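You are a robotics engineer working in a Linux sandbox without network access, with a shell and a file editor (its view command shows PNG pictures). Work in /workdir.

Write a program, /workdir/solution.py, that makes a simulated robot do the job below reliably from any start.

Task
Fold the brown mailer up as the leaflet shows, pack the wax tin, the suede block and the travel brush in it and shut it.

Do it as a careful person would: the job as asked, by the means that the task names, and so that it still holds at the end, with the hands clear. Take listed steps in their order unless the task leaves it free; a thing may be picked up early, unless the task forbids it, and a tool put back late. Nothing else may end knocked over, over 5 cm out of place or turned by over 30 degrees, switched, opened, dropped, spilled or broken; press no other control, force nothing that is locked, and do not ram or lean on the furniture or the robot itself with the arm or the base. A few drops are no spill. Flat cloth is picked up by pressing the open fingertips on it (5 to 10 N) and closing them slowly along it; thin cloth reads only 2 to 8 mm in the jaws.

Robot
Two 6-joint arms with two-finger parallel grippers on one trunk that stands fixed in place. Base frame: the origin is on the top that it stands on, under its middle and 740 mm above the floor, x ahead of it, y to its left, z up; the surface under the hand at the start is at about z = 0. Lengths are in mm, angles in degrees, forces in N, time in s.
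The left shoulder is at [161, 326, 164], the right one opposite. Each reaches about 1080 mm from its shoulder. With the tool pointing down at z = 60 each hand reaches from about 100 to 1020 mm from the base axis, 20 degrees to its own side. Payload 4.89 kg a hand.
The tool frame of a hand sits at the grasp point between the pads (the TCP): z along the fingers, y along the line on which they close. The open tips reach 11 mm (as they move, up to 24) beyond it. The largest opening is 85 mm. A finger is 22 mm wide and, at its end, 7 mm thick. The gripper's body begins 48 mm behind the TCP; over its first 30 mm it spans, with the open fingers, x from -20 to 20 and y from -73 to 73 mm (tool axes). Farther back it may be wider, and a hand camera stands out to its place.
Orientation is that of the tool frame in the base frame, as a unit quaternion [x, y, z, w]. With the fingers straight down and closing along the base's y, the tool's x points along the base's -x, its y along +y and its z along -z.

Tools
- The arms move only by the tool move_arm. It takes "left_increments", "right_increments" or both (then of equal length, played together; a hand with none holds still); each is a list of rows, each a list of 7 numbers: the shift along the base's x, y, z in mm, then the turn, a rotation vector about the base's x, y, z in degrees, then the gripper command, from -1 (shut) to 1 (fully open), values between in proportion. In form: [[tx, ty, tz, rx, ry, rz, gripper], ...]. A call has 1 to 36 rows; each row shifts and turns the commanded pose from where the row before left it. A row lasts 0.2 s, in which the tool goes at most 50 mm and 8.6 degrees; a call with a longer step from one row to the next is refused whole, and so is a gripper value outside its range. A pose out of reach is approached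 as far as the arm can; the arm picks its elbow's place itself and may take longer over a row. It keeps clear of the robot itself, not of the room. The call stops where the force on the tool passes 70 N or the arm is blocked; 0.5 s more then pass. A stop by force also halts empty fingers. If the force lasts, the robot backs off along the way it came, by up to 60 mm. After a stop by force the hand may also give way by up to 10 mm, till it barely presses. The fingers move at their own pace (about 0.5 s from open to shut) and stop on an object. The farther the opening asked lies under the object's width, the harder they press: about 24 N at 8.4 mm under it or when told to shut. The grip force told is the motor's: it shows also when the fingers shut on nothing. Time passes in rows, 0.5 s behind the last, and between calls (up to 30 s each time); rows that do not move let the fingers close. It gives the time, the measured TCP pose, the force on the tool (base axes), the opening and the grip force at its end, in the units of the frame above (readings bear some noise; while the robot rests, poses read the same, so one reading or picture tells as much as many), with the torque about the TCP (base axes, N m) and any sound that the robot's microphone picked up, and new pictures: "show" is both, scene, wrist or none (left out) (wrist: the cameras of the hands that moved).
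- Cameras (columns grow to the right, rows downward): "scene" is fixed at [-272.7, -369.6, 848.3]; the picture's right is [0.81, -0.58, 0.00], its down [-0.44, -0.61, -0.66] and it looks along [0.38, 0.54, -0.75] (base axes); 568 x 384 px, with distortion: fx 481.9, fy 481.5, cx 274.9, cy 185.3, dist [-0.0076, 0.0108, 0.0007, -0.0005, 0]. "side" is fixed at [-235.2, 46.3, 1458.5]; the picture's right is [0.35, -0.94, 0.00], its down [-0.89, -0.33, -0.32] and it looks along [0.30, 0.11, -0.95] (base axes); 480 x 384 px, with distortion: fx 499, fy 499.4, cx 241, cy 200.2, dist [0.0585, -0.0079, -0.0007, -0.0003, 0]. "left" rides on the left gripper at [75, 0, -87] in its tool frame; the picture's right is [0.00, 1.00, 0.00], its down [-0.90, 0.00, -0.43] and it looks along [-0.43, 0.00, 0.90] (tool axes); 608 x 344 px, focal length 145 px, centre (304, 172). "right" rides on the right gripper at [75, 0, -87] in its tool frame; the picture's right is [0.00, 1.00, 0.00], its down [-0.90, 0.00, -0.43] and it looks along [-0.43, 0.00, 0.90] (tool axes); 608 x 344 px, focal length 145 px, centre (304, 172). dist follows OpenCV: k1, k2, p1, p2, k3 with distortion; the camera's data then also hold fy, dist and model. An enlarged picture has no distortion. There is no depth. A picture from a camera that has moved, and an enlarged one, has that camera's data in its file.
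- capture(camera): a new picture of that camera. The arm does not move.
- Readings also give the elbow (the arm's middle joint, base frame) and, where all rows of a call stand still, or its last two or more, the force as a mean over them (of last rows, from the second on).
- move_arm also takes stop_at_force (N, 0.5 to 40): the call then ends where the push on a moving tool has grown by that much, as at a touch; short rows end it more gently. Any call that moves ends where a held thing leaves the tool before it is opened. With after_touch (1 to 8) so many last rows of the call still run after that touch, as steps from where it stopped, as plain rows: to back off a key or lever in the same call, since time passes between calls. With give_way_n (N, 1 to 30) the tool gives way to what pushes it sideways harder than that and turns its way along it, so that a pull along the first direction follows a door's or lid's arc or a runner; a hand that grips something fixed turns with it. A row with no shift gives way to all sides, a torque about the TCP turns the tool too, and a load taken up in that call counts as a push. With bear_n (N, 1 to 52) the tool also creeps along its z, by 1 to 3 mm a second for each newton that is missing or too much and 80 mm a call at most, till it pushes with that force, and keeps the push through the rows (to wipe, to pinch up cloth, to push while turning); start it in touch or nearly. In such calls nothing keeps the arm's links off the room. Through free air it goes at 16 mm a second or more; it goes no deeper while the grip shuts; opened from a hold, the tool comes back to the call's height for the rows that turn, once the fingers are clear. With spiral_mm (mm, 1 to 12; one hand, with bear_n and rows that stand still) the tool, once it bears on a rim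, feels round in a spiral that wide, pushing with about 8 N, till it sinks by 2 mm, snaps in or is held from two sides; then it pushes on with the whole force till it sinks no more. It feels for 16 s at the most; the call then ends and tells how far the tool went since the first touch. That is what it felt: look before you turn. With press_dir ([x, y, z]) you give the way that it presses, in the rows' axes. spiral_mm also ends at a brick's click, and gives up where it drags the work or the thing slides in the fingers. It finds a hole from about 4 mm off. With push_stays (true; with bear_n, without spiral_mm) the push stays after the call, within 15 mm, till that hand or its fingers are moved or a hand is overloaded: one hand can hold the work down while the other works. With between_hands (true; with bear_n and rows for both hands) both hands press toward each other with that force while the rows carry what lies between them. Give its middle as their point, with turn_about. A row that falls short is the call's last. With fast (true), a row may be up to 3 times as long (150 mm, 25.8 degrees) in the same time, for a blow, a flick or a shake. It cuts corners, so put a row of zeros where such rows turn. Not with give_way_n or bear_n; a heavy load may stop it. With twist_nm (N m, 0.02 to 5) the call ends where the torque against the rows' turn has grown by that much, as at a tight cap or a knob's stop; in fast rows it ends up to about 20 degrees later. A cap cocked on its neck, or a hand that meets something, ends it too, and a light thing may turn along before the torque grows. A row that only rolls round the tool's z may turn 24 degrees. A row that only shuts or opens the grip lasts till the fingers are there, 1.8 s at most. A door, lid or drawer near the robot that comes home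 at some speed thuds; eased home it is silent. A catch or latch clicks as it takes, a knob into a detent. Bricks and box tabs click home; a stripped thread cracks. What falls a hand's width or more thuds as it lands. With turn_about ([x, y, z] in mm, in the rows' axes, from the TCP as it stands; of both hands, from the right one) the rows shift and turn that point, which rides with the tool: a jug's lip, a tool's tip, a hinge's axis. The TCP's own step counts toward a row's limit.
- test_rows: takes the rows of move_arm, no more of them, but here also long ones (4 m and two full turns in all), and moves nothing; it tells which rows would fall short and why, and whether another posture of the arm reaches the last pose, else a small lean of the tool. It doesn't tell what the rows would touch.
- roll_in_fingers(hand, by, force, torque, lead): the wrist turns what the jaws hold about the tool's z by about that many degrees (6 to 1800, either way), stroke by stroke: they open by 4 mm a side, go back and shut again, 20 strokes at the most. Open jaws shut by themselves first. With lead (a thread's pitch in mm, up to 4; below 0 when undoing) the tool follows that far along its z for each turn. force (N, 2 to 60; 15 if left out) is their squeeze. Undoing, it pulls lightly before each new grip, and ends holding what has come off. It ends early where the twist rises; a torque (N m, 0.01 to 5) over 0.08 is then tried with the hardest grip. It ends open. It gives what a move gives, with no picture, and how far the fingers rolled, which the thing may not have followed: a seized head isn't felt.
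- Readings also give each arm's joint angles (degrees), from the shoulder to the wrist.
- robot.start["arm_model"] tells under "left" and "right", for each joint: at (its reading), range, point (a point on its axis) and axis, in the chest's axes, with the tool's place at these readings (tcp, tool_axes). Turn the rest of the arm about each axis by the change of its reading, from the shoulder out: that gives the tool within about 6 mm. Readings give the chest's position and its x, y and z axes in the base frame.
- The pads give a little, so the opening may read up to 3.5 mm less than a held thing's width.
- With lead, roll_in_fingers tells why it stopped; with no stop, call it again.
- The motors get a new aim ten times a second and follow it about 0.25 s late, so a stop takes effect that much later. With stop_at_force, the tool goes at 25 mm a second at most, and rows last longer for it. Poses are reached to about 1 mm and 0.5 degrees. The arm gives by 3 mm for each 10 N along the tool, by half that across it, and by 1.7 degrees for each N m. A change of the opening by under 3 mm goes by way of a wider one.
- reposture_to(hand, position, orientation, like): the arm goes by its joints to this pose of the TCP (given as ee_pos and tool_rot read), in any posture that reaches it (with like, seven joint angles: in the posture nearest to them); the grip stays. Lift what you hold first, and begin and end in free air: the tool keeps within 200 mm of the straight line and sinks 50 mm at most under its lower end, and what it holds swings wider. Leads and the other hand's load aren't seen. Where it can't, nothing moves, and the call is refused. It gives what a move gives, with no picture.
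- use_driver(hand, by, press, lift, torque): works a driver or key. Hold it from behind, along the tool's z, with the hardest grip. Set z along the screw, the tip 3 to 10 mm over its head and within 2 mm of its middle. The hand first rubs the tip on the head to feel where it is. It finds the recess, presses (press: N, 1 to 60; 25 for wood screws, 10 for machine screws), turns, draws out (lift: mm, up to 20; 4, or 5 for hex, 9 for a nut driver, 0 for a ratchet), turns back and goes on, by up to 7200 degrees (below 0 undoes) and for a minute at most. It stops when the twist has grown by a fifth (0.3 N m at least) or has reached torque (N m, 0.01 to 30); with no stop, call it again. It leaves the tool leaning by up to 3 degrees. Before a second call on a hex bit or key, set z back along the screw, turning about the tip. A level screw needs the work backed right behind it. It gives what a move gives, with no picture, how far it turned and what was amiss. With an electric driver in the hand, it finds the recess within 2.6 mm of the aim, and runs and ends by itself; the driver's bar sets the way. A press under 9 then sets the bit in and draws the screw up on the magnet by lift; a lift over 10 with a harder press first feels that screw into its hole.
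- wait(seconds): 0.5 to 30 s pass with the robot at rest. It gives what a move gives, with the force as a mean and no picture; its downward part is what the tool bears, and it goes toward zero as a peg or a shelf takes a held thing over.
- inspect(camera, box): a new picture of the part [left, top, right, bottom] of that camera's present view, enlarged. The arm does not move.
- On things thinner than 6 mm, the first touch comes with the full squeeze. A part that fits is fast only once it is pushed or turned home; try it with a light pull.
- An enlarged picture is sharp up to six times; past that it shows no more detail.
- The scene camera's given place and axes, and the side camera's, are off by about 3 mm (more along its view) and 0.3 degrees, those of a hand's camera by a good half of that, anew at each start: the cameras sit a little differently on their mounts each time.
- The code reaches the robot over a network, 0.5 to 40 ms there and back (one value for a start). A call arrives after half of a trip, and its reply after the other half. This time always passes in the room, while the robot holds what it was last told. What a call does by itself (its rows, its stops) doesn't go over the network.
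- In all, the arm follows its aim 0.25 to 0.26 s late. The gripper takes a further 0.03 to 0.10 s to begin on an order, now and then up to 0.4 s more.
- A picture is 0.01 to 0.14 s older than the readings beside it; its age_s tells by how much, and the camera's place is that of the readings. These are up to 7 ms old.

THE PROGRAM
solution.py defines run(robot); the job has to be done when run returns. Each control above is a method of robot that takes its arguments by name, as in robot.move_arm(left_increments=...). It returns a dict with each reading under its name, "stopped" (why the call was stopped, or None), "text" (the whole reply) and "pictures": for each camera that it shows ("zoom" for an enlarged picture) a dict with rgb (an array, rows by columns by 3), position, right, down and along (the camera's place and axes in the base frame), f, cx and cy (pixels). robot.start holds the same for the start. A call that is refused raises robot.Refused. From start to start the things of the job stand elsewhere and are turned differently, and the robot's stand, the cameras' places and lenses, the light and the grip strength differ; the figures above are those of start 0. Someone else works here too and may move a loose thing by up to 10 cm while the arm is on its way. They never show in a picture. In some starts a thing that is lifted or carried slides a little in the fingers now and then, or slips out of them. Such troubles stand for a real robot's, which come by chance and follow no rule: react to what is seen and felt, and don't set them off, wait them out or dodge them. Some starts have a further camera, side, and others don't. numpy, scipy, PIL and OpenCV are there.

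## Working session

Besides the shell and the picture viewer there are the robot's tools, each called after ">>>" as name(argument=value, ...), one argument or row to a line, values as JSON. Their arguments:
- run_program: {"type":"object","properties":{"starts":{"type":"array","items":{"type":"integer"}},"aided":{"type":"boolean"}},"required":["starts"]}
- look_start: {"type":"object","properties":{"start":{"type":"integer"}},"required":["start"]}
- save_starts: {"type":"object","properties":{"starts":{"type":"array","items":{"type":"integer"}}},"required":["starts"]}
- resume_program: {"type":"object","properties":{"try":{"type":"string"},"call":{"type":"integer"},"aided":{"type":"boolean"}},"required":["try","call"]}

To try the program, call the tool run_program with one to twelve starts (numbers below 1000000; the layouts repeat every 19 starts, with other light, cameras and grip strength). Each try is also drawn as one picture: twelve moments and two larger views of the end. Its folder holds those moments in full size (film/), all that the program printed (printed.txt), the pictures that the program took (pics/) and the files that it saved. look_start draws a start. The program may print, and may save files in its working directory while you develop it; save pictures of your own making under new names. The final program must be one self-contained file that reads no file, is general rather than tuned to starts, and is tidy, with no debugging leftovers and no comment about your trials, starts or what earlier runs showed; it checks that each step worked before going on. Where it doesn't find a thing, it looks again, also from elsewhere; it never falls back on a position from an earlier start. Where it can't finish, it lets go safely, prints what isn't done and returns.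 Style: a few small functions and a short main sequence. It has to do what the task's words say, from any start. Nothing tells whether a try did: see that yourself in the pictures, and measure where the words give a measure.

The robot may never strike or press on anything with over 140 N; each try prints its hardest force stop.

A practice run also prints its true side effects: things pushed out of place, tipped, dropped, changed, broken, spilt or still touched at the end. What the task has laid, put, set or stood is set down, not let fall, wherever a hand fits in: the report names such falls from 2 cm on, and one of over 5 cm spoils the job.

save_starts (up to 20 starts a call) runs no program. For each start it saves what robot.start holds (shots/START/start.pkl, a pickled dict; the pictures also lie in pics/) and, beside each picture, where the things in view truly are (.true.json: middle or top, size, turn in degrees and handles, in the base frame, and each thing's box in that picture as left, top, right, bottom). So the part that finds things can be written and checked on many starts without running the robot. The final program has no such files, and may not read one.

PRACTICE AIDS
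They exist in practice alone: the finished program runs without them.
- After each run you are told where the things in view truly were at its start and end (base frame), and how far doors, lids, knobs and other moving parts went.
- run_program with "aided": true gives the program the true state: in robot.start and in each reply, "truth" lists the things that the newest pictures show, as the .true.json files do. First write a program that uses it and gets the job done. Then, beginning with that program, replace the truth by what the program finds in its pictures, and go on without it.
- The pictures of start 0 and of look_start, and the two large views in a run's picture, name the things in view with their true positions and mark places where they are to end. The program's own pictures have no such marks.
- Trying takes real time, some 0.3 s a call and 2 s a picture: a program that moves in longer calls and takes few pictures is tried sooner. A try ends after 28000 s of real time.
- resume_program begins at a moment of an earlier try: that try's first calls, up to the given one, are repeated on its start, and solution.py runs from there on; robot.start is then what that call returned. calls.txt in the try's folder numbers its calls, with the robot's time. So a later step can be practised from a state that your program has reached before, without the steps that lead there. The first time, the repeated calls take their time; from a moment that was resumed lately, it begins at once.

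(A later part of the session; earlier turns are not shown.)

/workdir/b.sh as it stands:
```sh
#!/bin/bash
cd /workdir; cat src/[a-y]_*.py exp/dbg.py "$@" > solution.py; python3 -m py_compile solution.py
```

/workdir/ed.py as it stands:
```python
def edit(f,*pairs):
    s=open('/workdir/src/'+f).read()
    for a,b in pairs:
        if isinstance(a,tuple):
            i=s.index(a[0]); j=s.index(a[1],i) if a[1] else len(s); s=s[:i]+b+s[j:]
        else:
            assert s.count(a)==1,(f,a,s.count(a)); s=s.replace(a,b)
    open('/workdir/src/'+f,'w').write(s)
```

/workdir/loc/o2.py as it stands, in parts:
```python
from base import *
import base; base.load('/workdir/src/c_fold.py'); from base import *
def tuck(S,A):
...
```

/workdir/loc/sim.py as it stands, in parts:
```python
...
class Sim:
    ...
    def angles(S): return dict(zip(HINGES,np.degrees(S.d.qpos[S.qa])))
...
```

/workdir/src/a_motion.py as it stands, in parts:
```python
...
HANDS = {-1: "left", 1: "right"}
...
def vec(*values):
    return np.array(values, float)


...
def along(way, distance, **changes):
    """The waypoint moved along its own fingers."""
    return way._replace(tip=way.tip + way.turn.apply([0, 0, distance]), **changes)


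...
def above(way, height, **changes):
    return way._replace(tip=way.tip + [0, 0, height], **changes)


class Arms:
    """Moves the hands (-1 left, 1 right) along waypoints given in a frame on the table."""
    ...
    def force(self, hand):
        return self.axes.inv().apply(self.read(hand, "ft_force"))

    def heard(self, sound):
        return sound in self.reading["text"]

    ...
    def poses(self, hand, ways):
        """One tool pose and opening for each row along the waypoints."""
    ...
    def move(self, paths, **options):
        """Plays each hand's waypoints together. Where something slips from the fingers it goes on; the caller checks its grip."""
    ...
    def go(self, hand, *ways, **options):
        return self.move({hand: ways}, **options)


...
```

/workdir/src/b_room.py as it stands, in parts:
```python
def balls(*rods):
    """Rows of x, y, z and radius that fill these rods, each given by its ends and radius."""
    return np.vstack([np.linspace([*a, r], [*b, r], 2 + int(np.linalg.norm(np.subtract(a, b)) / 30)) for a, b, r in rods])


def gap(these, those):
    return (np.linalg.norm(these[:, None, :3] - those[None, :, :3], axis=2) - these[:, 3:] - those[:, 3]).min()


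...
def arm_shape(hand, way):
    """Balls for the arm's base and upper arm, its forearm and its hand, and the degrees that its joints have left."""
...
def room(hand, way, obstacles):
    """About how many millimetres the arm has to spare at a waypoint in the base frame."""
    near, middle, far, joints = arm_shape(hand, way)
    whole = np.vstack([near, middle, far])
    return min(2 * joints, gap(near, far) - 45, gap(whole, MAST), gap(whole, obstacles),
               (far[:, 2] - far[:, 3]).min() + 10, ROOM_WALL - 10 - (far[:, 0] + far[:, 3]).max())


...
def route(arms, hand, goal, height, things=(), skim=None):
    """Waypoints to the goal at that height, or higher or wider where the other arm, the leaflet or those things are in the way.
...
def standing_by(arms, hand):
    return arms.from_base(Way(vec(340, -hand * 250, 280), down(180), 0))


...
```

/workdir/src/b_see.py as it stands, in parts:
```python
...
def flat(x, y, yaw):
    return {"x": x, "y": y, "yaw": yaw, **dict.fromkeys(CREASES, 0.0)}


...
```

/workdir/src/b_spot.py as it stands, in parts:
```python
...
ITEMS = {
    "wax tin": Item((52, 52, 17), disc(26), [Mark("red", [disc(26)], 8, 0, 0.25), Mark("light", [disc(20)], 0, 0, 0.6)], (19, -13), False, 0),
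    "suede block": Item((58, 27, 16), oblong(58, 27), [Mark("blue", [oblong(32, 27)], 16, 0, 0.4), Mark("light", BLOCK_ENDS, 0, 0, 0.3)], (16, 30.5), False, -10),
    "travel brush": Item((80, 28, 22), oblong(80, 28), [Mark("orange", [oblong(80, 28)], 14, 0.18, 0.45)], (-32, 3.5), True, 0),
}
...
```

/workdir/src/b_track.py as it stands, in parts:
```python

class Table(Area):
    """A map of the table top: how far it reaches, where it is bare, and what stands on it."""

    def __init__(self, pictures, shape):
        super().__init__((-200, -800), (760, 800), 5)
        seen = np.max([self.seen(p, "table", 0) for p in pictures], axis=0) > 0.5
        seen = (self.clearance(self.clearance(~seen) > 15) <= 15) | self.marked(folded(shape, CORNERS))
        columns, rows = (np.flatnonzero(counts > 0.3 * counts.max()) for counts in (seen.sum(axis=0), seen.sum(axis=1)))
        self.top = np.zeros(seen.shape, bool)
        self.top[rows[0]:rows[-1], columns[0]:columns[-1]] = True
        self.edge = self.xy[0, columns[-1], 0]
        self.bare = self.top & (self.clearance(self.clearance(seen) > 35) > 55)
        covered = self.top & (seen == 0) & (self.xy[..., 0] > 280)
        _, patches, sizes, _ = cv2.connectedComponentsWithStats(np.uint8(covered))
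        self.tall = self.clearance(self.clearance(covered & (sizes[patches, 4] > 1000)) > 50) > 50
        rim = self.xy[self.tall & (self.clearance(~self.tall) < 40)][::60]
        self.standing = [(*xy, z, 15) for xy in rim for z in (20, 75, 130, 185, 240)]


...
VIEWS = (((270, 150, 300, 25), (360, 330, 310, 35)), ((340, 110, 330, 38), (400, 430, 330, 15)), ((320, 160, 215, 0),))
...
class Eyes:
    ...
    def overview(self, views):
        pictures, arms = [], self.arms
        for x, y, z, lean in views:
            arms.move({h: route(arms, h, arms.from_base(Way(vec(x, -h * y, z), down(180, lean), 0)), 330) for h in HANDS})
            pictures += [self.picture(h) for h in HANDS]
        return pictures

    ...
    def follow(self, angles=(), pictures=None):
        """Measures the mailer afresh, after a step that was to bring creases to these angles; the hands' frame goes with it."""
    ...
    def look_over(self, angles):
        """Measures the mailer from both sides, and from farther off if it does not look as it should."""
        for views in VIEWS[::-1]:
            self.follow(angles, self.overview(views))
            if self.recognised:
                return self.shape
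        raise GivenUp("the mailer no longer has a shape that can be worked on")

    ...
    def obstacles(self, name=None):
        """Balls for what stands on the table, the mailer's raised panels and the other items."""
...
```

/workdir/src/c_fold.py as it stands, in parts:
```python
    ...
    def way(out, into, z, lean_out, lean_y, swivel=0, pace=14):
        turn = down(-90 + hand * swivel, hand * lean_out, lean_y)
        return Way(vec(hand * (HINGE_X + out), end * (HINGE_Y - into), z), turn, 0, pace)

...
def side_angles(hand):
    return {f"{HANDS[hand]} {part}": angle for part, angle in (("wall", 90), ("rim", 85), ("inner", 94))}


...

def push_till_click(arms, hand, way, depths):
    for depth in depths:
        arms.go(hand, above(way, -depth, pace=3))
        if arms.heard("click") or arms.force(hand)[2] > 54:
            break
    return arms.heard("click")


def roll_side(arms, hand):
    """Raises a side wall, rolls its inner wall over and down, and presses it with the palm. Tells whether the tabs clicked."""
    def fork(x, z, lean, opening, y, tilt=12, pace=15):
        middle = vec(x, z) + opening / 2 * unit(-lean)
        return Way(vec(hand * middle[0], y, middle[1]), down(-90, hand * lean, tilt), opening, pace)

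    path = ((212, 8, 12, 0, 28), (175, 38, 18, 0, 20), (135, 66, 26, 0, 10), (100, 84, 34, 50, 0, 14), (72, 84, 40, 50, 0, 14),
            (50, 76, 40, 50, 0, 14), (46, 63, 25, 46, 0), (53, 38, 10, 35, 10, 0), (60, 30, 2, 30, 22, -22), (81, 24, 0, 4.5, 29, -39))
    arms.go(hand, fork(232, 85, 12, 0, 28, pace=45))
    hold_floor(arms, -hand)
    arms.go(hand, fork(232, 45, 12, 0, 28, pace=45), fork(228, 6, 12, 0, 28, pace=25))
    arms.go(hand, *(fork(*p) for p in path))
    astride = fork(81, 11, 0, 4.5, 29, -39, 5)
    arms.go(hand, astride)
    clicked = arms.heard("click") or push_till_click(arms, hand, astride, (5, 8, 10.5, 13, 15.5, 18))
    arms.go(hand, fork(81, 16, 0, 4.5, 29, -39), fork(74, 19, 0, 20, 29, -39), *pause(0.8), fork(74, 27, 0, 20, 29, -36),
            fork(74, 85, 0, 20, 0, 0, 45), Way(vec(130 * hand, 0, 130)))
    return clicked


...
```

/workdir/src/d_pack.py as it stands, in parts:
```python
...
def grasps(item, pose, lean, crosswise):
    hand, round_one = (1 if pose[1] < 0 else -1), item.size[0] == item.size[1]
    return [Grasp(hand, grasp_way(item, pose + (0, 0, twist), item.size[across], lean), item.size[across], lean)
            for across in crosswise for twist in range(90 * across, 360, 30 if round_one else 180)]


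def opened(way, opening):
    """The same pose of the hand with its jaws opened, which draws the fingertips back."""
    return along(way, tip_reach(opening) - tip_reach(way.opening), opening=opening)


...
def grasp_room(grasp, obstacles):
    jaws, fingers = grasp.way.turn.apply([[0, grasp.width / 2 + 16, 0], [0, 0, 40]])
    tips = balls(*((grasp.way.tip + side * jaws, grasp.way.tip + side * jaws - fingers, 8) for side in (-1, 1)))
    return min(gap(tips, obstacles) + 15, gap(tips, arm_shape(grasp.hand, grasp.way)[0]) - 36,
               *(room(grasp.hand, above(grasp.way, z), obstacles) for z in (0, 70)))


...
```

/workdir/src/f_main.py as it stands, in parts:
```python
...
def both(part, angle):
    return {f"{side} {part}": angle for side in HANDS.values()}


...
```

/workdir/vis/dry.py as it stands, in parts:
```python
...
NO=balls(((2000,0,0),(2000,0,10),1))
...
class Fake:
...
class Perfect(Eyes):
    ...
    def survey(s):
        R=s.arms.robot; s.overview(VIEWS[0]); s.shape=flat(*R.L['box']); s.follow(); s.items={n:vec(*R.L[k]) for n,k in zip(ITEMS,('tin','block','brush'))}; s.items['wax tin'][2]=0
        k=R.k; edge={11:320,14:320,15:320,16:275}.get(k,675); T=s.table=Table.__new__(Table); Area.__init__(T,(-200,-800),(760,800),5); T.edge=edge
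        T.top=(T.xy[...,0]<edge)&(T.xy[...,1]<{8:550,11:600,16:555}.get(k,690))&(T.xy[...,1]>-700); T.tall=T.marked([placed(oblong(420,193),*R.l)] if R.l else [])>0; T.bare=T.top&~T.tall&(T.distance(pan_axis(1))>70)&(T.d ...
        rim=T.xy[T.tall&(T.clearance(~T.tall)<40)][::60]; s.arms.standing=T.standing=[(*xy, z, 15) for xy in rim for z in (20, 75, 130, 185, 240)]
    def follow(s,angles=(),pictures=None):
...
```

```bash
cd /workdir && cat > exp/oracle.py <<'EOF'

def run(robot):
    arms=Arms(robot); it=ITEMS['suede block']; NO=balls(((2000,0,0),(2000,0,10),1)); out=[]
    arms.move({h: route(arms,h,standing_by(arms,h),330) for h in HANDS})
    def test(hand,ways):
        ps=arms.poses(hand,ways); keep_=sorted(set(np.linspace(0,len(ps)-1,min(30,len(ps))).round().astype(int))|set(range(len(ps)-5,len(ps)))); p,t=arms.aim[hand]; rows=[]
        for i in keep_:
            q,u,o=ps[i]; rows.append([float(v) for v in(*(q-p),*np.degrees((u*t.inv()).as_rotvec()),o/42.5-1)]); p,t=q,u
        r=robot.test_rows(**{HANDS[hand]+'_increments':rows}); return r,len(rows)
    first=True
    for pose in (vec(159,333.5,166),vec(181,374,127)):
      for lean in(20,-20,32,-32,42,-42,50,-50,58,-58):
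        for g in grasps(it,pose,lean,[False,True]):
          m=min(room(-1,above(g.way,z),NO) for z in(0,50))
          if m<-25: continue
          res=[]
          for op,back in((85,0),(g.width+26,1),(g.width+14,1)):
            w=opened(g.way,op); start=along(w,-60) if back else above(w,50)
            try: r,n=test(-1,[*route(arms,-1,start,190),w._replace(pace=15)])
            except Failed as e: res.append(str(e)); continue
            if first: print({k:v for k,v in r.items() if k!='pictures'}); first=False
            res.append(f"[{n}] "+r['text'][:230])
          print(pose,lean,g.width,g.way.turn.apply([0,0,-1]).round(2),'model',round(m),round(grasp_room(g,NO)),*res,sep='\n    ' if 0 else ' | ')
EOF
./b.sh exp/oracle.py
```

```text
(no output)
```

>>> run_program(
  starts=[142],
  aided=true,
)

```text
start 142: the program ran to its end; ended at 17 s after 82 calls; force stops 0; side effects: none; picture: runs/043_start142/film.png
truly, at the start (base frame, mm): brown mailer middle [154.0, -21.0, 1.0], turned -60.0 degrees; wax tin middle [171.0, -174.0, 11.0], turned 70.0 degrees; brown mailer inside top [157.0, -19.0, 2.0], turned -60.0 degrees; suede block middle [160.0, 335.0, 8.0], turned -14.0 degrees; travel brush middle [172.0, -293.0, 11.0], turned 63.0 degrees; brown mailer tuck flap middle [355.0, 97.0, 1.0], turned to -0.0 degrees (shut 90.0, open 0.0); brown mailer right lid wing middle [341.0, -27.0, 1.0], turned to 0.0 degrees (shut 90.0, open 0.0); brown mailer lid middle [290.0, 59.0, 1.0], turned to -0.0 degrees (shut 90.0, open 0.0); mailer leaflet middle [487.0, 422.0, 133.0], turned -104.0 degrees; brown mailer left lid wing middle [239.0, 146.0, 1.0], turned to 0.0 degrees (shut 90.0, open 0.0); brown mailer right back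 ear middle [274.0, -72.0, 1.0], turned to 0.0 degrees (shut 90.0, open 0.0); brown mailer back wall middle [222.0, 19.0, 1.0], turned to -0.0 degrees (shut 90.0, open 0.0); brown mailer left back ear middle [168.0, 109.0, 1.0], turned to 0.0 degrees (shut 90.0, open 0.0)
truly, at the end (base frame, mm): brown mailer middle [154.0, -21.0, 1.0], turned -60.0 degrees; wax tin middle [171.0, -174.0, 11.0], turned 70.0 degrees; brown mailer inside top [157.0, -19.0, 2.0], turned -60.0 degrees; suede block middle [160.0, 335.0, 8.0], turned -14.0 degrees; travel brush middle [172.0, -293.0, 11.0], turned 63.0 degrees; mailer leaflet middle [487.0, 422.0, 133.0], turned -104.0 degrees; brown mailer right inner wall middle [247.0, -179.0, 1.0], turned to 0.0 degrees (shut 90.0, open 0.0); brown mailer right wall top middle [230.0, -151.0, 1.0], turned to 0.0 degrees (shut 90.0, open 0.0); brown mailer left lid wing middle [239.0, 146.0, 1.0], turned to 0.0 degrees (shut 90.0, open 0.0); brown mailer tuck flap middle [355.0, 97.0, 1.0], turned to -0.0 degrees (shut 90.0, open 0.0); brown mailer right outer wall middle [213.0, -122.0, 1.0], turned to -0.0 degrees (shut 90.0, open 0.0); brown mailer right back ear middle [274.0, -72.0, 1.0], turned to 0.0 degrees (shut 90.0, open 0.0); brown mailer lid middle [290.0, 59.0, 1.0], turned to -0.0 degrees (shut 90.0, open 0.0); brown mailer right lid wing middle [341.0, -27.0, 1.0], turned to 0.0 degrees (shut 90.0, open 0.0); brown mailer right front ear middle [140.0, -150.0, 1.0], turned to -0.0 degrees (shut 90.0, open 0.0); brown mailer left back ear middle [168.0, 109.0, 1.0], turned to 0.0 degrees (shut 90.0, open 0.0)
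truly, parts that move: brown mailer tuck flap turns from 90 (shut) to 0 (open) degrees: -0 at the start, -0 to -0 on the way, -0 at the end; brown mailer right lid wing turns from 90 (shut) to 0 (open) degrees: 0 at the start, 0 to 0 on the way, 0 at the end; brown mailer lid turns from 90 (shut) to 0 (open) degrees: -0 at the start, -0 to -0 on the way, -0 at the end; brown mailer left lid wing turns from 90 (shut) to 0 (open) degrees: 0 at the start, 0 to 0 on the way, 0 at the end; brown mailer right back ear turns from 90 (shut) to 0 (open) degrees: 0 at the start, 0 to 0 on the way, 0 at the end; brown mailer back wall turns from 90 (shut) to 0 (open) degrees: -0 at the start, -0 to -0 on the way, -0 at the end; brown mailer left back ear turns from 90 (shut) to 0 (open) degrees: 0 at the start, 0 to 0 on the way, 0 at the end; brown mailer right inner wall turns from 90 (shut) to 0 (open) degrees: 0 at the start, 0 to 0 on the way, 0 at the end
5.0 mm and 1.0 degrees; another posture of the arm reaches the last pose)
[181. 374. 127.] | -42 | 27 | [ 0.4 -0.5  0.7] | model | 19 | 11 | [28] every row is in reach | [29] every row is in reach | [30] every row is in reach
[181. 374. 127.] | 50 | 27 | [ 0.5 -0.6  0.6] | model | 33 | 11 | [21] every row is in reach | [22] every row is in reach | [22] every row is in reach
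[181. 374. 127.] | -50 | 58 | [0.6 0.5 0.6] | model | -3 | -12 | [32] left hand would fall short: row 22, 23, 24, 25, 26, 27, 28, 29, 30, 31, 32 (row 22: the arm would meet the robot's body; short by 6.0 mm and 6.0 degrees; another posture of the arm reaches the last pose) | [32] left hand would fall short: row 27, 28, 29, 30, 31, 32 (row 27: joint 6 at its end (1 is at the shoulder); short by 54.0 mm and 2.0 degrees; another posture of the arm reaches the last pose) | [32] left hand would fall short: row 27, 28, 29, 30, 31, 32 (row 27: joint 6 at its end (1 is at the shoulder); short by 56.0 mm and 2.0 degrees; another posture of the arm reaches the last pose)
[181. 374. 127.] | -50 | 27 | [ 0.5 -0.6  0.6] | model | 13 | 11 | [29] every row is in reach | [30] every row is in reach | [30] every row is in reach
[181. 374. 127.] | 58 | 58 | [0.7 0.5 0.5] | model | -8 | -13 | [23] left hand would fall short: row 14, 15, 16, 17, 18, 19, 20, 21, 22, 23 (row 14: the arm would meet the robot's body; short by 11.0 mm and 3.0 degrees; another posture of the arm reaches the last pose) | [24] every row is in reach | [24] every row is in reach
[181. 374. 127.] | 58 | 27 | [ 0.5 -0.7  0.5] | model | 40 | 11 | [23] every row is in reach | [24] every row is in reach | [24] every row is in reach
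[181. 374. 127.] | -58 | 58 | [0.7 0.5 0.5] | model | -8 | -13 | [32] left hand would fall short: row 22, 23, 24, 25, 26, 27, 28, 29, 30, 31, 32 (row 22: the arm would meet the robot's body; short by 4.0 mm and 4.0 degrees; another posture of the arm reaches the last pose) | [32] left hand would fall short: row 27, 28, 29, 30, 31, 32 (row 27: joint 6 at its end (1 is at the shoulder); short by 59.0 mm and 2.0 degrees; another posture of the arm reaches the last pose) | [32] left hand would fall short: row 27, 28, 29, 30, 31, 32 (row 27: joint 6 at its end (1 is at the shoulder); short by 60.0 mm and 2.0 degrees; another posture of the arm reaches the last pose)
[181. 374. 127.] | -58 | 27 | [ 0.5 -0.7  0.5] | model | -7 | -7 | [29] every row is in reach | [30] every row is in reach | [30] every row is in reach
```

```bash
cd /workdir && sed -E 's/left hand would fall short: row [0-9, ]+//g; s/; another posture of the arm reaches the last pose//g; s/every row is in reach/OK/g; s/the arm would meet the robot.s body/BODY/g; s/ \(1 is at the shoulder\)//g; s/ degrees//g; s/short by //g' runs/043_start142/printed.txt | cut -c1-260
```

```text
{'stopped': None, 'text': "(row 29: BODY; 10.0 mm and 0.0; no clear posture reaches the last pose from here; it does with the tool turned by [3.0, 12.0, 9.0] about the base axes)", 'left hand would fall short': "row 29 (row 29: BODY; 10.0 mm and 0.0; no clear 
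[159.  333.5 166. ] | 32 | 58 | [-0.1 -0.5  0.8] | model | -24 | -24 | [29] (row 29: BODY; 10.0 mm and 0.0; no clear posture reaches the last pose from here; it does with the tool turned by [3.0, 12.0, 9.0] about th | [27] (row 27: BODY; 15.0 mm and 3.0; no cl
[159.  333.5 166. ] | -32 | 58 | [-0.1 -0.5  0.8] | model | -24 | -24 | [25] (row 25: BODY; 11.0 mm and 0.0; no clear posture reaches the last pose from here; it does with the tool turned by [-15.0, 4.0, 1.0] about t | [26] (row 26: BODY; 14.0 mm and 3.0; no c
[159.  333.5 166. ] | -32 | 27 | [ 0.5 -0.1  0.8] | model | 2 | -1 | [31] OK | [30] OK | [30] OK
[159.  333.5 166. ] | 42 | 58 | [-0.2 -0.7  0.7] | model | -2 | -13 | [27] OK | [25] OK | [25] OK
[159.  333.5 166. ] | 42 | 27 | [ 0.7 -0.2  0.7] | model | -9 | -9 | [16] OK | [16] OK | [17] OK
[159.  333.5 166. ] | -42 | 58 | [-0.2 -0.7  0.7] | model | -2 | -13 | [26] OK | [27] OK | [27] OK
[159.  333.5 166. ] | -42 | 27 | [ 0.7 -0.2  0.7] | model | 12 | 12 | [31] OK | [30] OK | [30] OK
[159.  333.5 166. ] | 50 | 58 | [-0.2 -0.7  0.6] | model | 11 | -13 | [25] OK | [28] OK | [28] OK
[159.  333.5 166. ] | 50 | 27 | [ 0.7 -0.2  0.6] | model | 13 | 13 | [17] OK | [18] OK | [18] OK
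[159.  333.5 166. ] | -50 | 58 | [-0.2 -0.7  0.6] | model | 11 | -13 | [27] OK | [29] OK | [29] OK
[159.  333.5 166. ] | -50 | 27 | [ 0.7 -0.2  0.6] | model | 8 | 8 | [31] (row 16: BODY; 4.0 mm and 3.0) | [30] OK | [30] OK
[159.  333.5 166. ] | 58 | 58 | [-0.2 -0.8  0.5] | model | 21 | -13 | [25] OK | [28] OK | [28] OK
[159.  333.5 166. ] | 58 | 27 | [ 0.8 -0.2  0.5] | model | 34 | 15 | [18] OK | [19] OK | [19] OK
[159.  333.5 166. ] | -58 | 58 | [-0.2 -0.8  0.5] | model | -8 | -13 | [27] OK | [29] OK | [29] OK
[159.  333.5 166. ] | -58 | 27 | [ 0.8 -0.2  0.5] | model | -7 | -7 | [31] OK | [31] OK | [31] OK
[181. 374. 127.] | 32 | 27 | [ 0.3 -0.4  0.8] | model | -4 | -6 | [23] OK | [23] OK | [23] OK
[181. 374. 127.] | -32 | 27 | [ 0.3 -0.4  0.8] | model | -2 | -6 | [28] OK | [28] OK | [28] OK
[181. 374. 127.] | 42 | 27 | [ 0.4 -0.5  0.7] | model | 18 | 11 | [23] OK | [21] OK | [22] OK
[181. 374. 127.] | -42 | 58 | [0.5 0.4 0.7] | model | -12 | -14 | [32] (row 22: BODY; 7.0 mm and 8.0) | [32] (row 28: joint 6 at its end; 54.0 mm and 1.0) | [32] (row 28: joint 6 at its end; 55.0 mm and 1.0)
[181. 374. 127.] | -42 | 27 | [ 0.4 -0.5  0.7] | model | 19 | 11 | [28] OK | [29] OK | [30] OK
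[181. 374. 127.] | 50 | 27 | [ 0.5 -0.6  0.6] | model | 33 | 11 | [21] OK | [22] OK | [22] OK
[181. 374. 127.] | -50 | 58 | [0.6 0.5 0.6] | model | -3 | -12 | [32] (row 22: BODY; 6.0 mm and 6.0) | [32] (row 27: joint 6 at its end; 54.0 mm and 2.0) | [32] (row 27: joint 6 at its end; 56.0 mm and 2.0)
[181. 374. 127.] | -50 | 27 | [ 0.5 -0.6  0.6] | model | 13 | 11 | [29] OK | [30] OK | [30] OK
[181. 374. 127.] | 58 | 58 | [0.7 0.5 0.5] | model | -8 | -13 | [23] (row 14: BODY; 11.0 mm and 3.0) | [24] OK | [24] OK
[181. 374. 127.] | 58 | 27 | [ 0.5 -0.7  0.5] | model | 40 | 11 | [23] OK | [24] OK | [24] OK
[181. 374. 127.] | -58 | 58 | [0.7 0.5 0.5] | model | -8 | -13 | [32] (row 22: BODY; 4.0 mm and 4.0) | [32] (row 27: joint 6 at its end; 59.0 mm and 2.0) | [32] (row 27: joint 6 at its end; 60.0 mm and 2.0)
[181. 374. 127.] | -58 | 27 | [ 0.5 -0.7  0.5] | model | -7 | -7 | [29] OK | [30] OK | [30] OK
```

```bash
cd /workdir/vis && cat > t6.py <<'EOF'
from dry import *
import dry
k=int(sys.argv[1]); name=list(ITEMS)[int(sys.argv[2])]; R=Fake(k); R.k=k; dry.CHECK=['none']; A=Arms(R); E=Perfect(A); E.survey()
E.shape={**flat(245,-17,-89),'front':89,'back':82,'lid':-37,'tuck':40,**side_angles(1),**side_angles(-1),**both('front ear',90),**both('back ear',90)}
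if len(sys.argv)>3: E.items[name]=vec(*map(float,sys.argv[3].split(',')))
it=ITEMS[name]; obs=E.obstacles(name)
def why(hand,way):
    near,middle,far,j=arm_shape(hand,way); whole=np.vstack([near,middle,far])
    v=dict(j=2*j,s=gap(near,far)-45,leaf=gap(whole,np.array(E.table.standing)) if len(E.table.standing) else 99,true=gap(whole,R.leaf),obs=gap(whole,obs),t=(far[:,2]-far[:,3]).min()+10); return ' '.join(f'{k}{x:.0f}' for k,x in v.items() if x<30)
for lean in(0,20,-20,32,-32,42,-42,50,-50,58,-58):
  for g in grasps(it,E.items[name],lean,[False,True]):
    r=min(room(g.hand,above(g.way,z),NO) for z in(0,50))
    if r>-12: print(lean,g.width,g.way.turn.apply([0,0,-1]).round(2),round(grasp_room(g,obs)),'|',why(g.hand,g.way),'|',why(g.hand,above(g.way,70)),'|',why(g.hand,above(g.way,130)),'|',why(g.hand,above(g.way,190)))
EOF
python3 t6.py 9 1; echo; python3 t6.py 10 1
```

```text
-32 27 [ 0.5 -0.1  0.8] -1 | j20 s17 leaf8 obs8 | j20 s-1 | j20 s9 | j20
42 58 [-0.2 -0.7  0.7] -13 | s4 | s-7 | s-2 | s29
42 27 [ 0.7 -0.2  0.7] -20 | s-9 leaf-20 obs-20 | s6 leaf-1 obs-1 | s24 | 
-42 58 [-0.2 -0.7  0.7] -13 | s4 t30 | s-7 | s-2 | s29
-42 27 [ 0.7 -0.2  0.7] -20 | j13 leaf-20 obs-20 | j13 s18 leaf-1 obs-1 | j13 s24 | j13
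50 58 [-0.2 -0.7  0.6] -13 | s13 | s4 | s5 | 
50 27 [ 0.7 -0.2  0.6] -39 | s13 leaf-39 true19 obs-39 | s24 leaf-27 obs-27 | leaf8 obs8 | 
-50 58 [-0.2 -0.7  0.6] -13 | s13 t11 | s4 | s5 | 
-50 27 [ 0.7 -0.2  0.6] -39 | j8 leaf-39 true19 obs-39 t13 | j8 leaf-27 obs-27 | j8 leaf8 obs8 | j8
58 58 [-0.2 -0.8  0.5] -14 | s20 | s14 | s12 | 
58 27 [ 0.8 -0.2  0.5] -38 | leaf-33 true-14 obs-33 | leaf-38 true12 obs-38 | leaf-18 obs-18 | leaf26 obs26
-58 58 [-0.2 -0.8  0.5] -14 | s20 t-8 | s14 | s12 | 
-58 27 [ 0.8 -0.2  0.5] -38 | j4 leaf-33 true-14 obs-33 t-7 | j4 leaf-38 true12 obs-38 | j4 leaf-18 obs-18 | j4 leaf26 obs26

32 27 [ 0.3 -0.4  0.8] -6 | s-4 | s-6 | s4 | 
-32 27 [ 0.3 -0.4  0.8] -6 | s15 | s-6 | s4 | 
42 27 [ 0.4 -0.5  0.7] 11 | s18 | s15 | s20 | 
-42 27 [ 0.4 -0.5  0.7] 11 |  | s15 | s20 | 
50 27 [ 0.5 -0.6  0.6] 11 |  | s29 |  | 
-50 58 [0.6 0.5 0.6] -12 | j-3 s20 leaf-10 obs-10 t11 | j-3 s-1 leaf-5 obs-5 | j-3 s1 | j-3 s28
-50 27 [ 0.5 -0.6  0.6] 11 | t13 | s29 |  | 
58 58 [0.7 0.5 0.5] -32 | s-8 leaf-23 true27 obs-23 | s0 leaf-32 obs-32 | s7 leaf1 obs1 | s30
58 27 [ 0.5 -0.7  0.5] 11 |  |  |  | 
-58 58 [0.7 0.5 0.5] -32 | j-5 s26 leaf-23 true27 obs-23 t-8 | j-5 s10 leaf-32 obs-32 | j-5 s7 leaf1 obs1 | j-5 s30
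-58 27 [ 0.5 -0.7  0.5] -7 | t-7 |  |  | 
```

```bash
cd /workdir && for d in runs/03[5-9]* runs/04[02]*; do n=$(grep -c 'SEE fold_ear' $d/log.txt); f=$(grep -c 'FAILED sweep' $d/log.txt); l=$(grep 'SEE look_over' $d/log.txt | grep -cE '[fb]e=9'); [ $n -gt 0 ] && echo -n "$(basename $d):$n/$f/$l "; done; echo; for d in runs/040_start147 runs/040_start149 runs/042_start149 runs/042_start167 runs/042_start163 runs/040_start145; do echo $d; grep -E 'SEE (fold_ear|fold<)' $d/log.txt | sed -n 2,6p | cut -c1-130; done
```

```text
035_start0:4/0/0 035_start11:4/0/0 035_start12:4/0/0 035_start15:4/0/0 035_start36:4/0/0 035_start7:4/0/0 035_start8:4/0/0 035_start9:4/0/0 036_start14:4/0/0 036_start18:4/0/0 036_start2:4/0/0 036_start36:4/0/0 036_start5:4/0/0 036_start8:4/0/0 036_start9:4/0/0 037_start104:4/0/0 037_start111:4/0/0 037_start113:4/0/0 037_start115:4/0/0 037_start118:4/0/0 037_start120:4/0/0 037_start124:4/0/0 037_start127:4/0/0 038_start104:4/0/0 038_start111:4/0/0 038_start114:4/0/0 038_start117:4/0/0 038_start121:4/0/0 038_start125:4/0/0 038_start126:4/0/0 038_start129:4/0/0 038_start131:4/0/0 040_start117:4/0/0 040_start131:4/0/3 040_start132:4/0/0 040_start135:4/0/0 040_start138:4/0/0 040_start141:4/0/1 040_start142:4/0/0 040_start145:4/0/0 040_start147:4/0/0 042_start131:4/0/0 042_start141:4/0/0 042_start142:4/0/0 042_start149:4/0/0 042_start158:4/0/0 042_start159:4/0/0 042_start162:4/0/0 042_start163:2/1/4 042_start165:4/0/0 042_start167:4/0/0 
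runs/040_start147
251 SEE fold_ear:960<fold_ears p134 [240 -12 -90] 184/193 0.5s err[-0.2 -0.6 -0.3] back=69(70)
269 SEE fold_ear:960<fold_ears p144 [239 -10 -89] 193/212 0.4s err[-2.  -0.9  0.2] front=77(77)
284 SEE fold_ear:960<fold_ears p149 [240 -10 -89] 201/207 0.6s err[-1.7 -0.6  0.2] back=70(69)
runs/040_start149
runs/042_start149
444 SEE fold_ear:978<fold_ears p226 [216 -13 -89] 207/209 0.7s err[ 0.1 -1.1 -0.4] back=68(69)
464 SEE fold_ear:978<fold_ears p236 [221 -11 -91] 183/192 0.7s err[-0.3  0.4  0.4] front=69(70)
478 SEE fold_ear:978<fold_ears p241 [221 -11 -91] 200/205 0.7s err[0.2 0.1 0.4] back=67(67)
runs/042_start167
374 SEE fold_ear:978<fold_ears p188 [248 -17 -87] 132/149 0.9s err[ 0.4 -0.1 -0. ] front=84(69) back=70(70) Lfe=-15(-7)
394 SEE fold_ear:978<fold_ears p198 [248 -15 -86] 192/197 0.6s err[-0.7 -0.6  0.4] front=75(75)
410 SEE fold_ear:978<fold_ears p203 [248 -15 -86] 200/205 0.6s err[-0.5 -0.4 -0.1] back=70(70)
runs/042_start163
282 SEE fold_ear:978<fold_ears p153 [248 -14 -85] 158/159 0.7s err[ 0.1 -0.9 -0.3] back=68(68) Rfe=90(30) Rbe=90(-7)
runs/040_start145
235 SEE fold_ear:960<fold_ears p116 [244 -17 -85] 179/187 0.5s err[-1.2  1.1  0.5] back=69(70)
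255 SEE fold_ear:960<fold_ears p127 [243 -14 -85] 258/270 0.6s err[-2.5 -0.5 -0.2] front=78(78)
270 SEE fold_ear:960<fold_ears p132 [244 -14 -85] 215/215 0.5s err[-1.9  0.1 -0.2] back=69(68)
```

```bash
cd /workdir && sed -n 130,135p runs/042_start163/calls.txt | cut -c1-400; ls runs/042_start163/film; for r in 042_start163 042_start167 042_start149 040_start147 040_start145 038_start125 038_start129 042_start131; do grep -m1 -A3 'SEE fold.*front=' runs/$r/log.txt | head -1 | cut -c1-150;  grep -m2 'sweep_ear.*<fold_ear' runs/$r/log.txt | cut -c1-150; done
```

```text
130 233.0 s move_arm
131 234.5 s move_arm
132 236.5 s move_arm
133 238.4 s move_arm
134 239.6 s move_arm
135 240.5 s move_arm
00_0s.png
01_27s.png
02_61s.png
03_82s.png
04_107s.png
05_142s.png
06_181s.png
07_229s.png
08_287s.png
09_339s.png
10_421s.png
11_506s.png
227 SEE fold:1473<fold_tray p126 [238 -15 -91] 273/320 0.8s err[-0.3 -1.5 -0.3] front=87(87) Lfe=-11(-12) Rfe=-8(-12)
236   c132 sweep_ear:965<fold_ear lF[-5 -3 23] R[115 -89 10]
238   c133 sweep_ear:967<fold_ear lF[-1 0 3] R[108 -30 18] e[-5.7 -17.5 -67.5] STOP stopped in row 7 (left hand): the force on the tool passed its lim
342 SEE fold:1473<fold_tray p174 [242 -16 -90] 379/411 0.8s err[-0.7 -1.4  0.1] front=85(86) Lfe=-8(-9) Rfe=-5(-9)
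352   c181 sweep_ear:965<fold_ear lF[-2 -4 22] R[114 -89 11]
360   c182 sweep_ear:967<fold_ear lF[-4 1 21] R[114 -13 82] e[0.8 -0.4 -3.2]
412 SEE fold:1473<fold_tray p212 [212 -13 -90] 309/322 0.9s err[ 0.6 -1.1 -0.2] front=87(87) Lfe=-10(-12) Rfe=-10(-12)
422   c219 sweep_ear:965<fold_ear lF[-2 -8 24] R[115 -88 10]
430   c220 sweep_ear:967<fold_ear lF[-1 -1 23] R[116 -15 87] e[2.7 -2.4 2. ]
220 SEE fold:1445<fold_tray p121 [238 -11 -90] 257/314 0.6s err[-1.1 -1.9 -0.2] front=88(88) Lfe=-12(-12) Rfe=-9(-12)
229   c127 sweep_ear:947<fold_ear lF[-4 -4 23] R[115 -88 9]
236   c128 sweep_ear:949<fold_ear lF[-3 -1 22] R[114 -13 86]
205 SEE fold:1445<fold_tray p103 [243 -17 -86] 346/353 0.9s err[-0.7  0.4  0.1] front=93(89) Lfe=-18(-15) Rfe=-18(-15)
213   c109 sweep_ear:947<fold_ear lF[-4 -1 21] R[114 -87 10]
221   c110 sweep_ear:949<fold_ear lF[-5 0 22] R[114 -13 84]
221 SEE fold:1412<fold_tray p124 [239 -16 -89] 285/316 1.2s err[ 0.  -0.9  0.1] front=85(87) Lfe=-9(-9) Rfe=-7(-9)
231   c131 sweep_ear:922<fold_ear lF[-1 -5 26] R[115 -90 9]
238   c132 sweep_ear:924<fold_ear lF[-1 -5 25] R[114 -13 87]
250 SEE fold:1412<fold_tray p134 [239 -15 -89] 281/329 1.2s err[ 0.5 -1.5  0.1] front=87(88) Lfe=-8(-12) Rfe=-10(-12)
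259   c140 sweep_ear:922<fold_ear lF[-2 -1 22] R[116 -88 10]
267   c141 sweep_ear:924<fold_ear lF[-2 -1 22] R[114 -14 86]
166 SEE fold:1473<fold_tray p84 [240 -17 -88] 349/355 0.9s err[ 1.  -1.2 -0.3] front=90(88) Lfe=-12(-12) Rfe=-13(-12)
175   c90 sweep_ear:965<fold_ear lF[-3 -4 23] R[115 -88 9]
182   c91 sweep_ear:967<fold_ear lF[-6 -2 24] R[114 -13 86]
```

```bash
cd /workdir && python3 - <<'EOF'
from ed import edit
edit('b_track.py',
("        self.standing = [(*xy, z, 15) for xy in rim for z in (20, 75, 130, 185, 240)]",
 "        self.standing = [(x + LEAFLET_SLOPE * z, y, z, 15) for x, y in rim for z in (20, 75, 130, 185, 240)]"),
("\n\nclass Table(Area):","\n\nLEAFLET_SLOPE = 0.3\n\n\nclass Table(Area):"),
('''        """Measures the mailer from both sides, and from farther off if it does not look as it should."""
        for views in VIEWS[::-1]:
            self.follow(angles, self.overview(views))''',
'''        """Measures the mailer from both sides, and from farther off if it does not look as it should. The ears do not show from there."""
        for views in VIEWS[::-1]:
            self.follow({k: angle for k, angle in angles.items() if not k.endswith("ear")}, self.overview(views))'''))
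edit('c_fold.py',
('''def push_till_click(arms, hand, way, depths):
    for depth in depths:
        arms.go(hand, above(way, -depth, pace=3))
''','''def push_till_click(arms, hand, way, depths):
    """Presses down on a side wall step by step, giving way outward where the wall pushes the hand that way."""
    for depth in depths:
        way = way._replace(tip=way.tip + (hand * np.clip(0.25 * hand * arms.force(hand)[0] - 0.5, 0, 2), 0, 0))
        arms.go(hand, above(way, -depth, pace=3))
'''),
('''    astride = fork(81, 11, 0, 4.5, 29, -39, 5)
    arms.go(hand, astride)
    clicked = arms.heard("click") or push_till_click(arms, hand, astride, (5, 8, 10.5, 13, 15.5, 18))
''','''    clicked = push_till_click(arms, hand, fork(81, 11, 0, 4.5, 29, -39), (-6, 0, 5, 8, 10.5, 13, 15.5, 18))
'''))
EOF
sed -i 's/T.standing=\[(\*xy, z, 15) for xy in rim/T.standing=[(x+LEAFLET_SLOPE*z,y, z, 15) for x,y in rim/' vis/dry.py; head -5 src/b_track.py; ./b.sh; head -12 vis/common.py; cd vis; python3 t6.py 9 1 | cut -c1-100; python3 dry.py all none
```

```text
LEAFLET_SLOPE = 0.3


import os; os.environ["OPENBLAS_NUM_THREADS"]="1"
import pickle,glob,sys,cv2,json,time,numpy as np
np.set_printoptions(precision=1,suppress=True,linewidth=200)
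for f in sorted(glob.glob('/workdir/src/[a-x]_*.py')): exec(compile(open(f).read(),f,'exec'),globals())
LAY=json.load(open('/workdir/loc/layouts.json'))
def kp(run,k): return pickle.load(open(glob.glob(f'/workdir/runs/{run}/k{k:02d}_*.pk')[0],'rb'))
def proj(p,X):
    d=(np.asarray(X,float)-p['position'])@np.array([p['right'],p['down'],p['along']]).T
    return d[...,:2]/d[...,2:]*p['f']+[p['cx'],p['cy']]
def say(*a,**k): pass
log=look=say
NM={'front wall':'front','back wall':'back','lid':'lid','tuck flap':'tuck'}
-32 27 [ 0.5 -0.1  0.8] -1 | j20 s17 | j20 s-1 | j20 s9 | j20
42 58 [-0.2 -0.7  0.7] -13 | s4 | s-7 | s-2 | s29
42 27 [ 0.7 -0.2  0.7] -9 | s-9 leaf29 obs29 | s6 | s24 | 
-42 58 [-0.2 -0.7  0.7] -13 | s4 t30 | s-7 | s-2 | s29
-42 27 [ 0.7 -0.2  0.7] 13 | j13 leaf29 obs29 | j13 s18 | j13 s24 | j13
50 58 [-0.2 -0.7  0.6] -13 | s13 | s4 | s5 | 
50 27 [ 0.7 -0.2  0.6] -3 | s13 leaf-3 true19 obs-3 | s24 leaf12 obs12 |  | 
-50 58 [-0.2 -0.7  0.6] -13 | s13 t11 | s4 | s5 | 
-50 27 [ 0.7 -0.2  0.6] -3 | j8 leaf-3 true19 obs-3 t13 | j8 leaf12 obs12 | j8 | j8
58 58 [-0.2 -0.8  0.5] -14 | s20 | s14 | s12 | 
58 27 [ 0.8 -0.2  0.5] -13 | leaf-13 true-14 obs-13 | leaf-12 true12 obs-12 | leaf13 obs13 | 
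-58 58 [-0.2 -0.8  0.5] -14 | s20 t-8 | s14 | s12 | 
-58 27 [ 0.8 -0.2  0.5] -13 | j4 leaf-13 true-14 obs-13 t-7 | j4 leaf-12 true12 obs-12 | j4 leaf13 o
0 z[75  3 17  1  9  0] t531 c7 tin0/23>340,-280 block-20/57>340,280 brush0/90>440,-240 tin0/48 block-10/32 brush0/80  ! 
1 z[53  7 29  1  9  0] t531 c10 block-42/30>341,281 brush-20/35>340,-300 tin50/29>259,-199 tin0/35 block-10/32 brush0/45  ! 
2 z[73 12 23  4 18  0] t531 c10 brush0/31>340,-300 tin-32/29>380,-199 tin0/24 block-32/42>301,221 block-10/42 brush0/45  ! 
3 z[150   3  16   2   8   0] t553 c9 block-20/36>340,260 brush0/60>340,-300 tin-32/37>279,-199 tin0/31 block-10/43 brush0/45  ! 
4 z[75  5 18  1  9  0] t532 c7 tin0/75>340,-280 block0/26>360,280 brush-20/20>440,-240 tin0/48 block-10/20 brush0/80  ! 
5 z[60  3 17  1 11  0] t527 c8 tin0/47>340,-280 block-20/28>380,300 brush0/90>440,-240 tin0/48 block-10/28 brush0/80  ! 
6 z[75  8 24  0  0  0] t535 c8 tin0/62>340,-280 tin0/48 block50/29>302,242 block-10/41 brush-32/39>300,-240 brush0/31  ! 
7 z[132   8  18   2   7   0] t556 c10 tin-20/54>340,-279 block-42/30>340,378 brush-20/23>440,-240 tin0/49 block-10/21 brush0/80  ! 
8 z[95 10 10  3 20  0] t524 c14 tin-32/32>420,-239 block0/81>320,260 tin0/71 block-10/26 brush0/48  ! 
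9 z[117  18  27   0   0   0] t546 c9 tin-20/67>340,-279 brush-32/45>440,-240 tin0/49 block-42/22>260,240 block-10/19 brush0/80  ! 
10 z[92  3 26  0  0  0] t533 c8 tin-20/47>340,-279 tin0/49 block-42/19>300,240 block-10/12 brush20/32>300,-240 brush0/31  ! 
11 z[199   3  30   0   0   0] t636 c12 brush-20/28>260,340 tin-32/22>259,179 tin0/48 block-20/26>259,-219 block-10/25 brush-20/48>260,200 brush0/32  ! 
12 z[61 14 34  2 16 31] t543 c17 block-20/25>301,599 brush0/43>340,-300 tin-32/38>279,-199 tin0/31 block-10/31 brush0/45  ! 
13 z[95 12 21  0  0  0] t539 c8 tin0/51>360,-320 block-20/47>321,261 brush32/30>460,-260 tin0/51 block-10/29 brush0/90  ! 
14 z[87 12 28  0 10  0] t611 c14 block-20/27>260,-640 tin-32/25>259,179 tin0/48 block-10/43 brush50/39>260,200 brush0/32  ! 
15 z[126   5  24   1  11   0] t612 c20 tin0/81>260,640 brush-20/32>260,340 tin0/35 block20/32>240,-200 block-10/27 brush-20/48>260,200 brush0/32  ! 
16 z[191  22  30   0   3  10] t707 c20 tin-20/39>220,320 block50/12>220,-640 brush50/34>220,440 tin-20/33>219,180 tin0/28 block-10/29 brush-32/26>220,180 brush0/28  ! 
17 z[77  3 37  0  0  0] t515 c8 tin-42/26>279,-199 tin0/31 block-10/13 brush0/25  ! 
18 z[95  3 25  0  0  0] t538 c10 brush0/90>340,-300 tin-32/41>279,-199 tin0/31 block-32/33>280,240 block-10/25 brush0/45  ! 
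```

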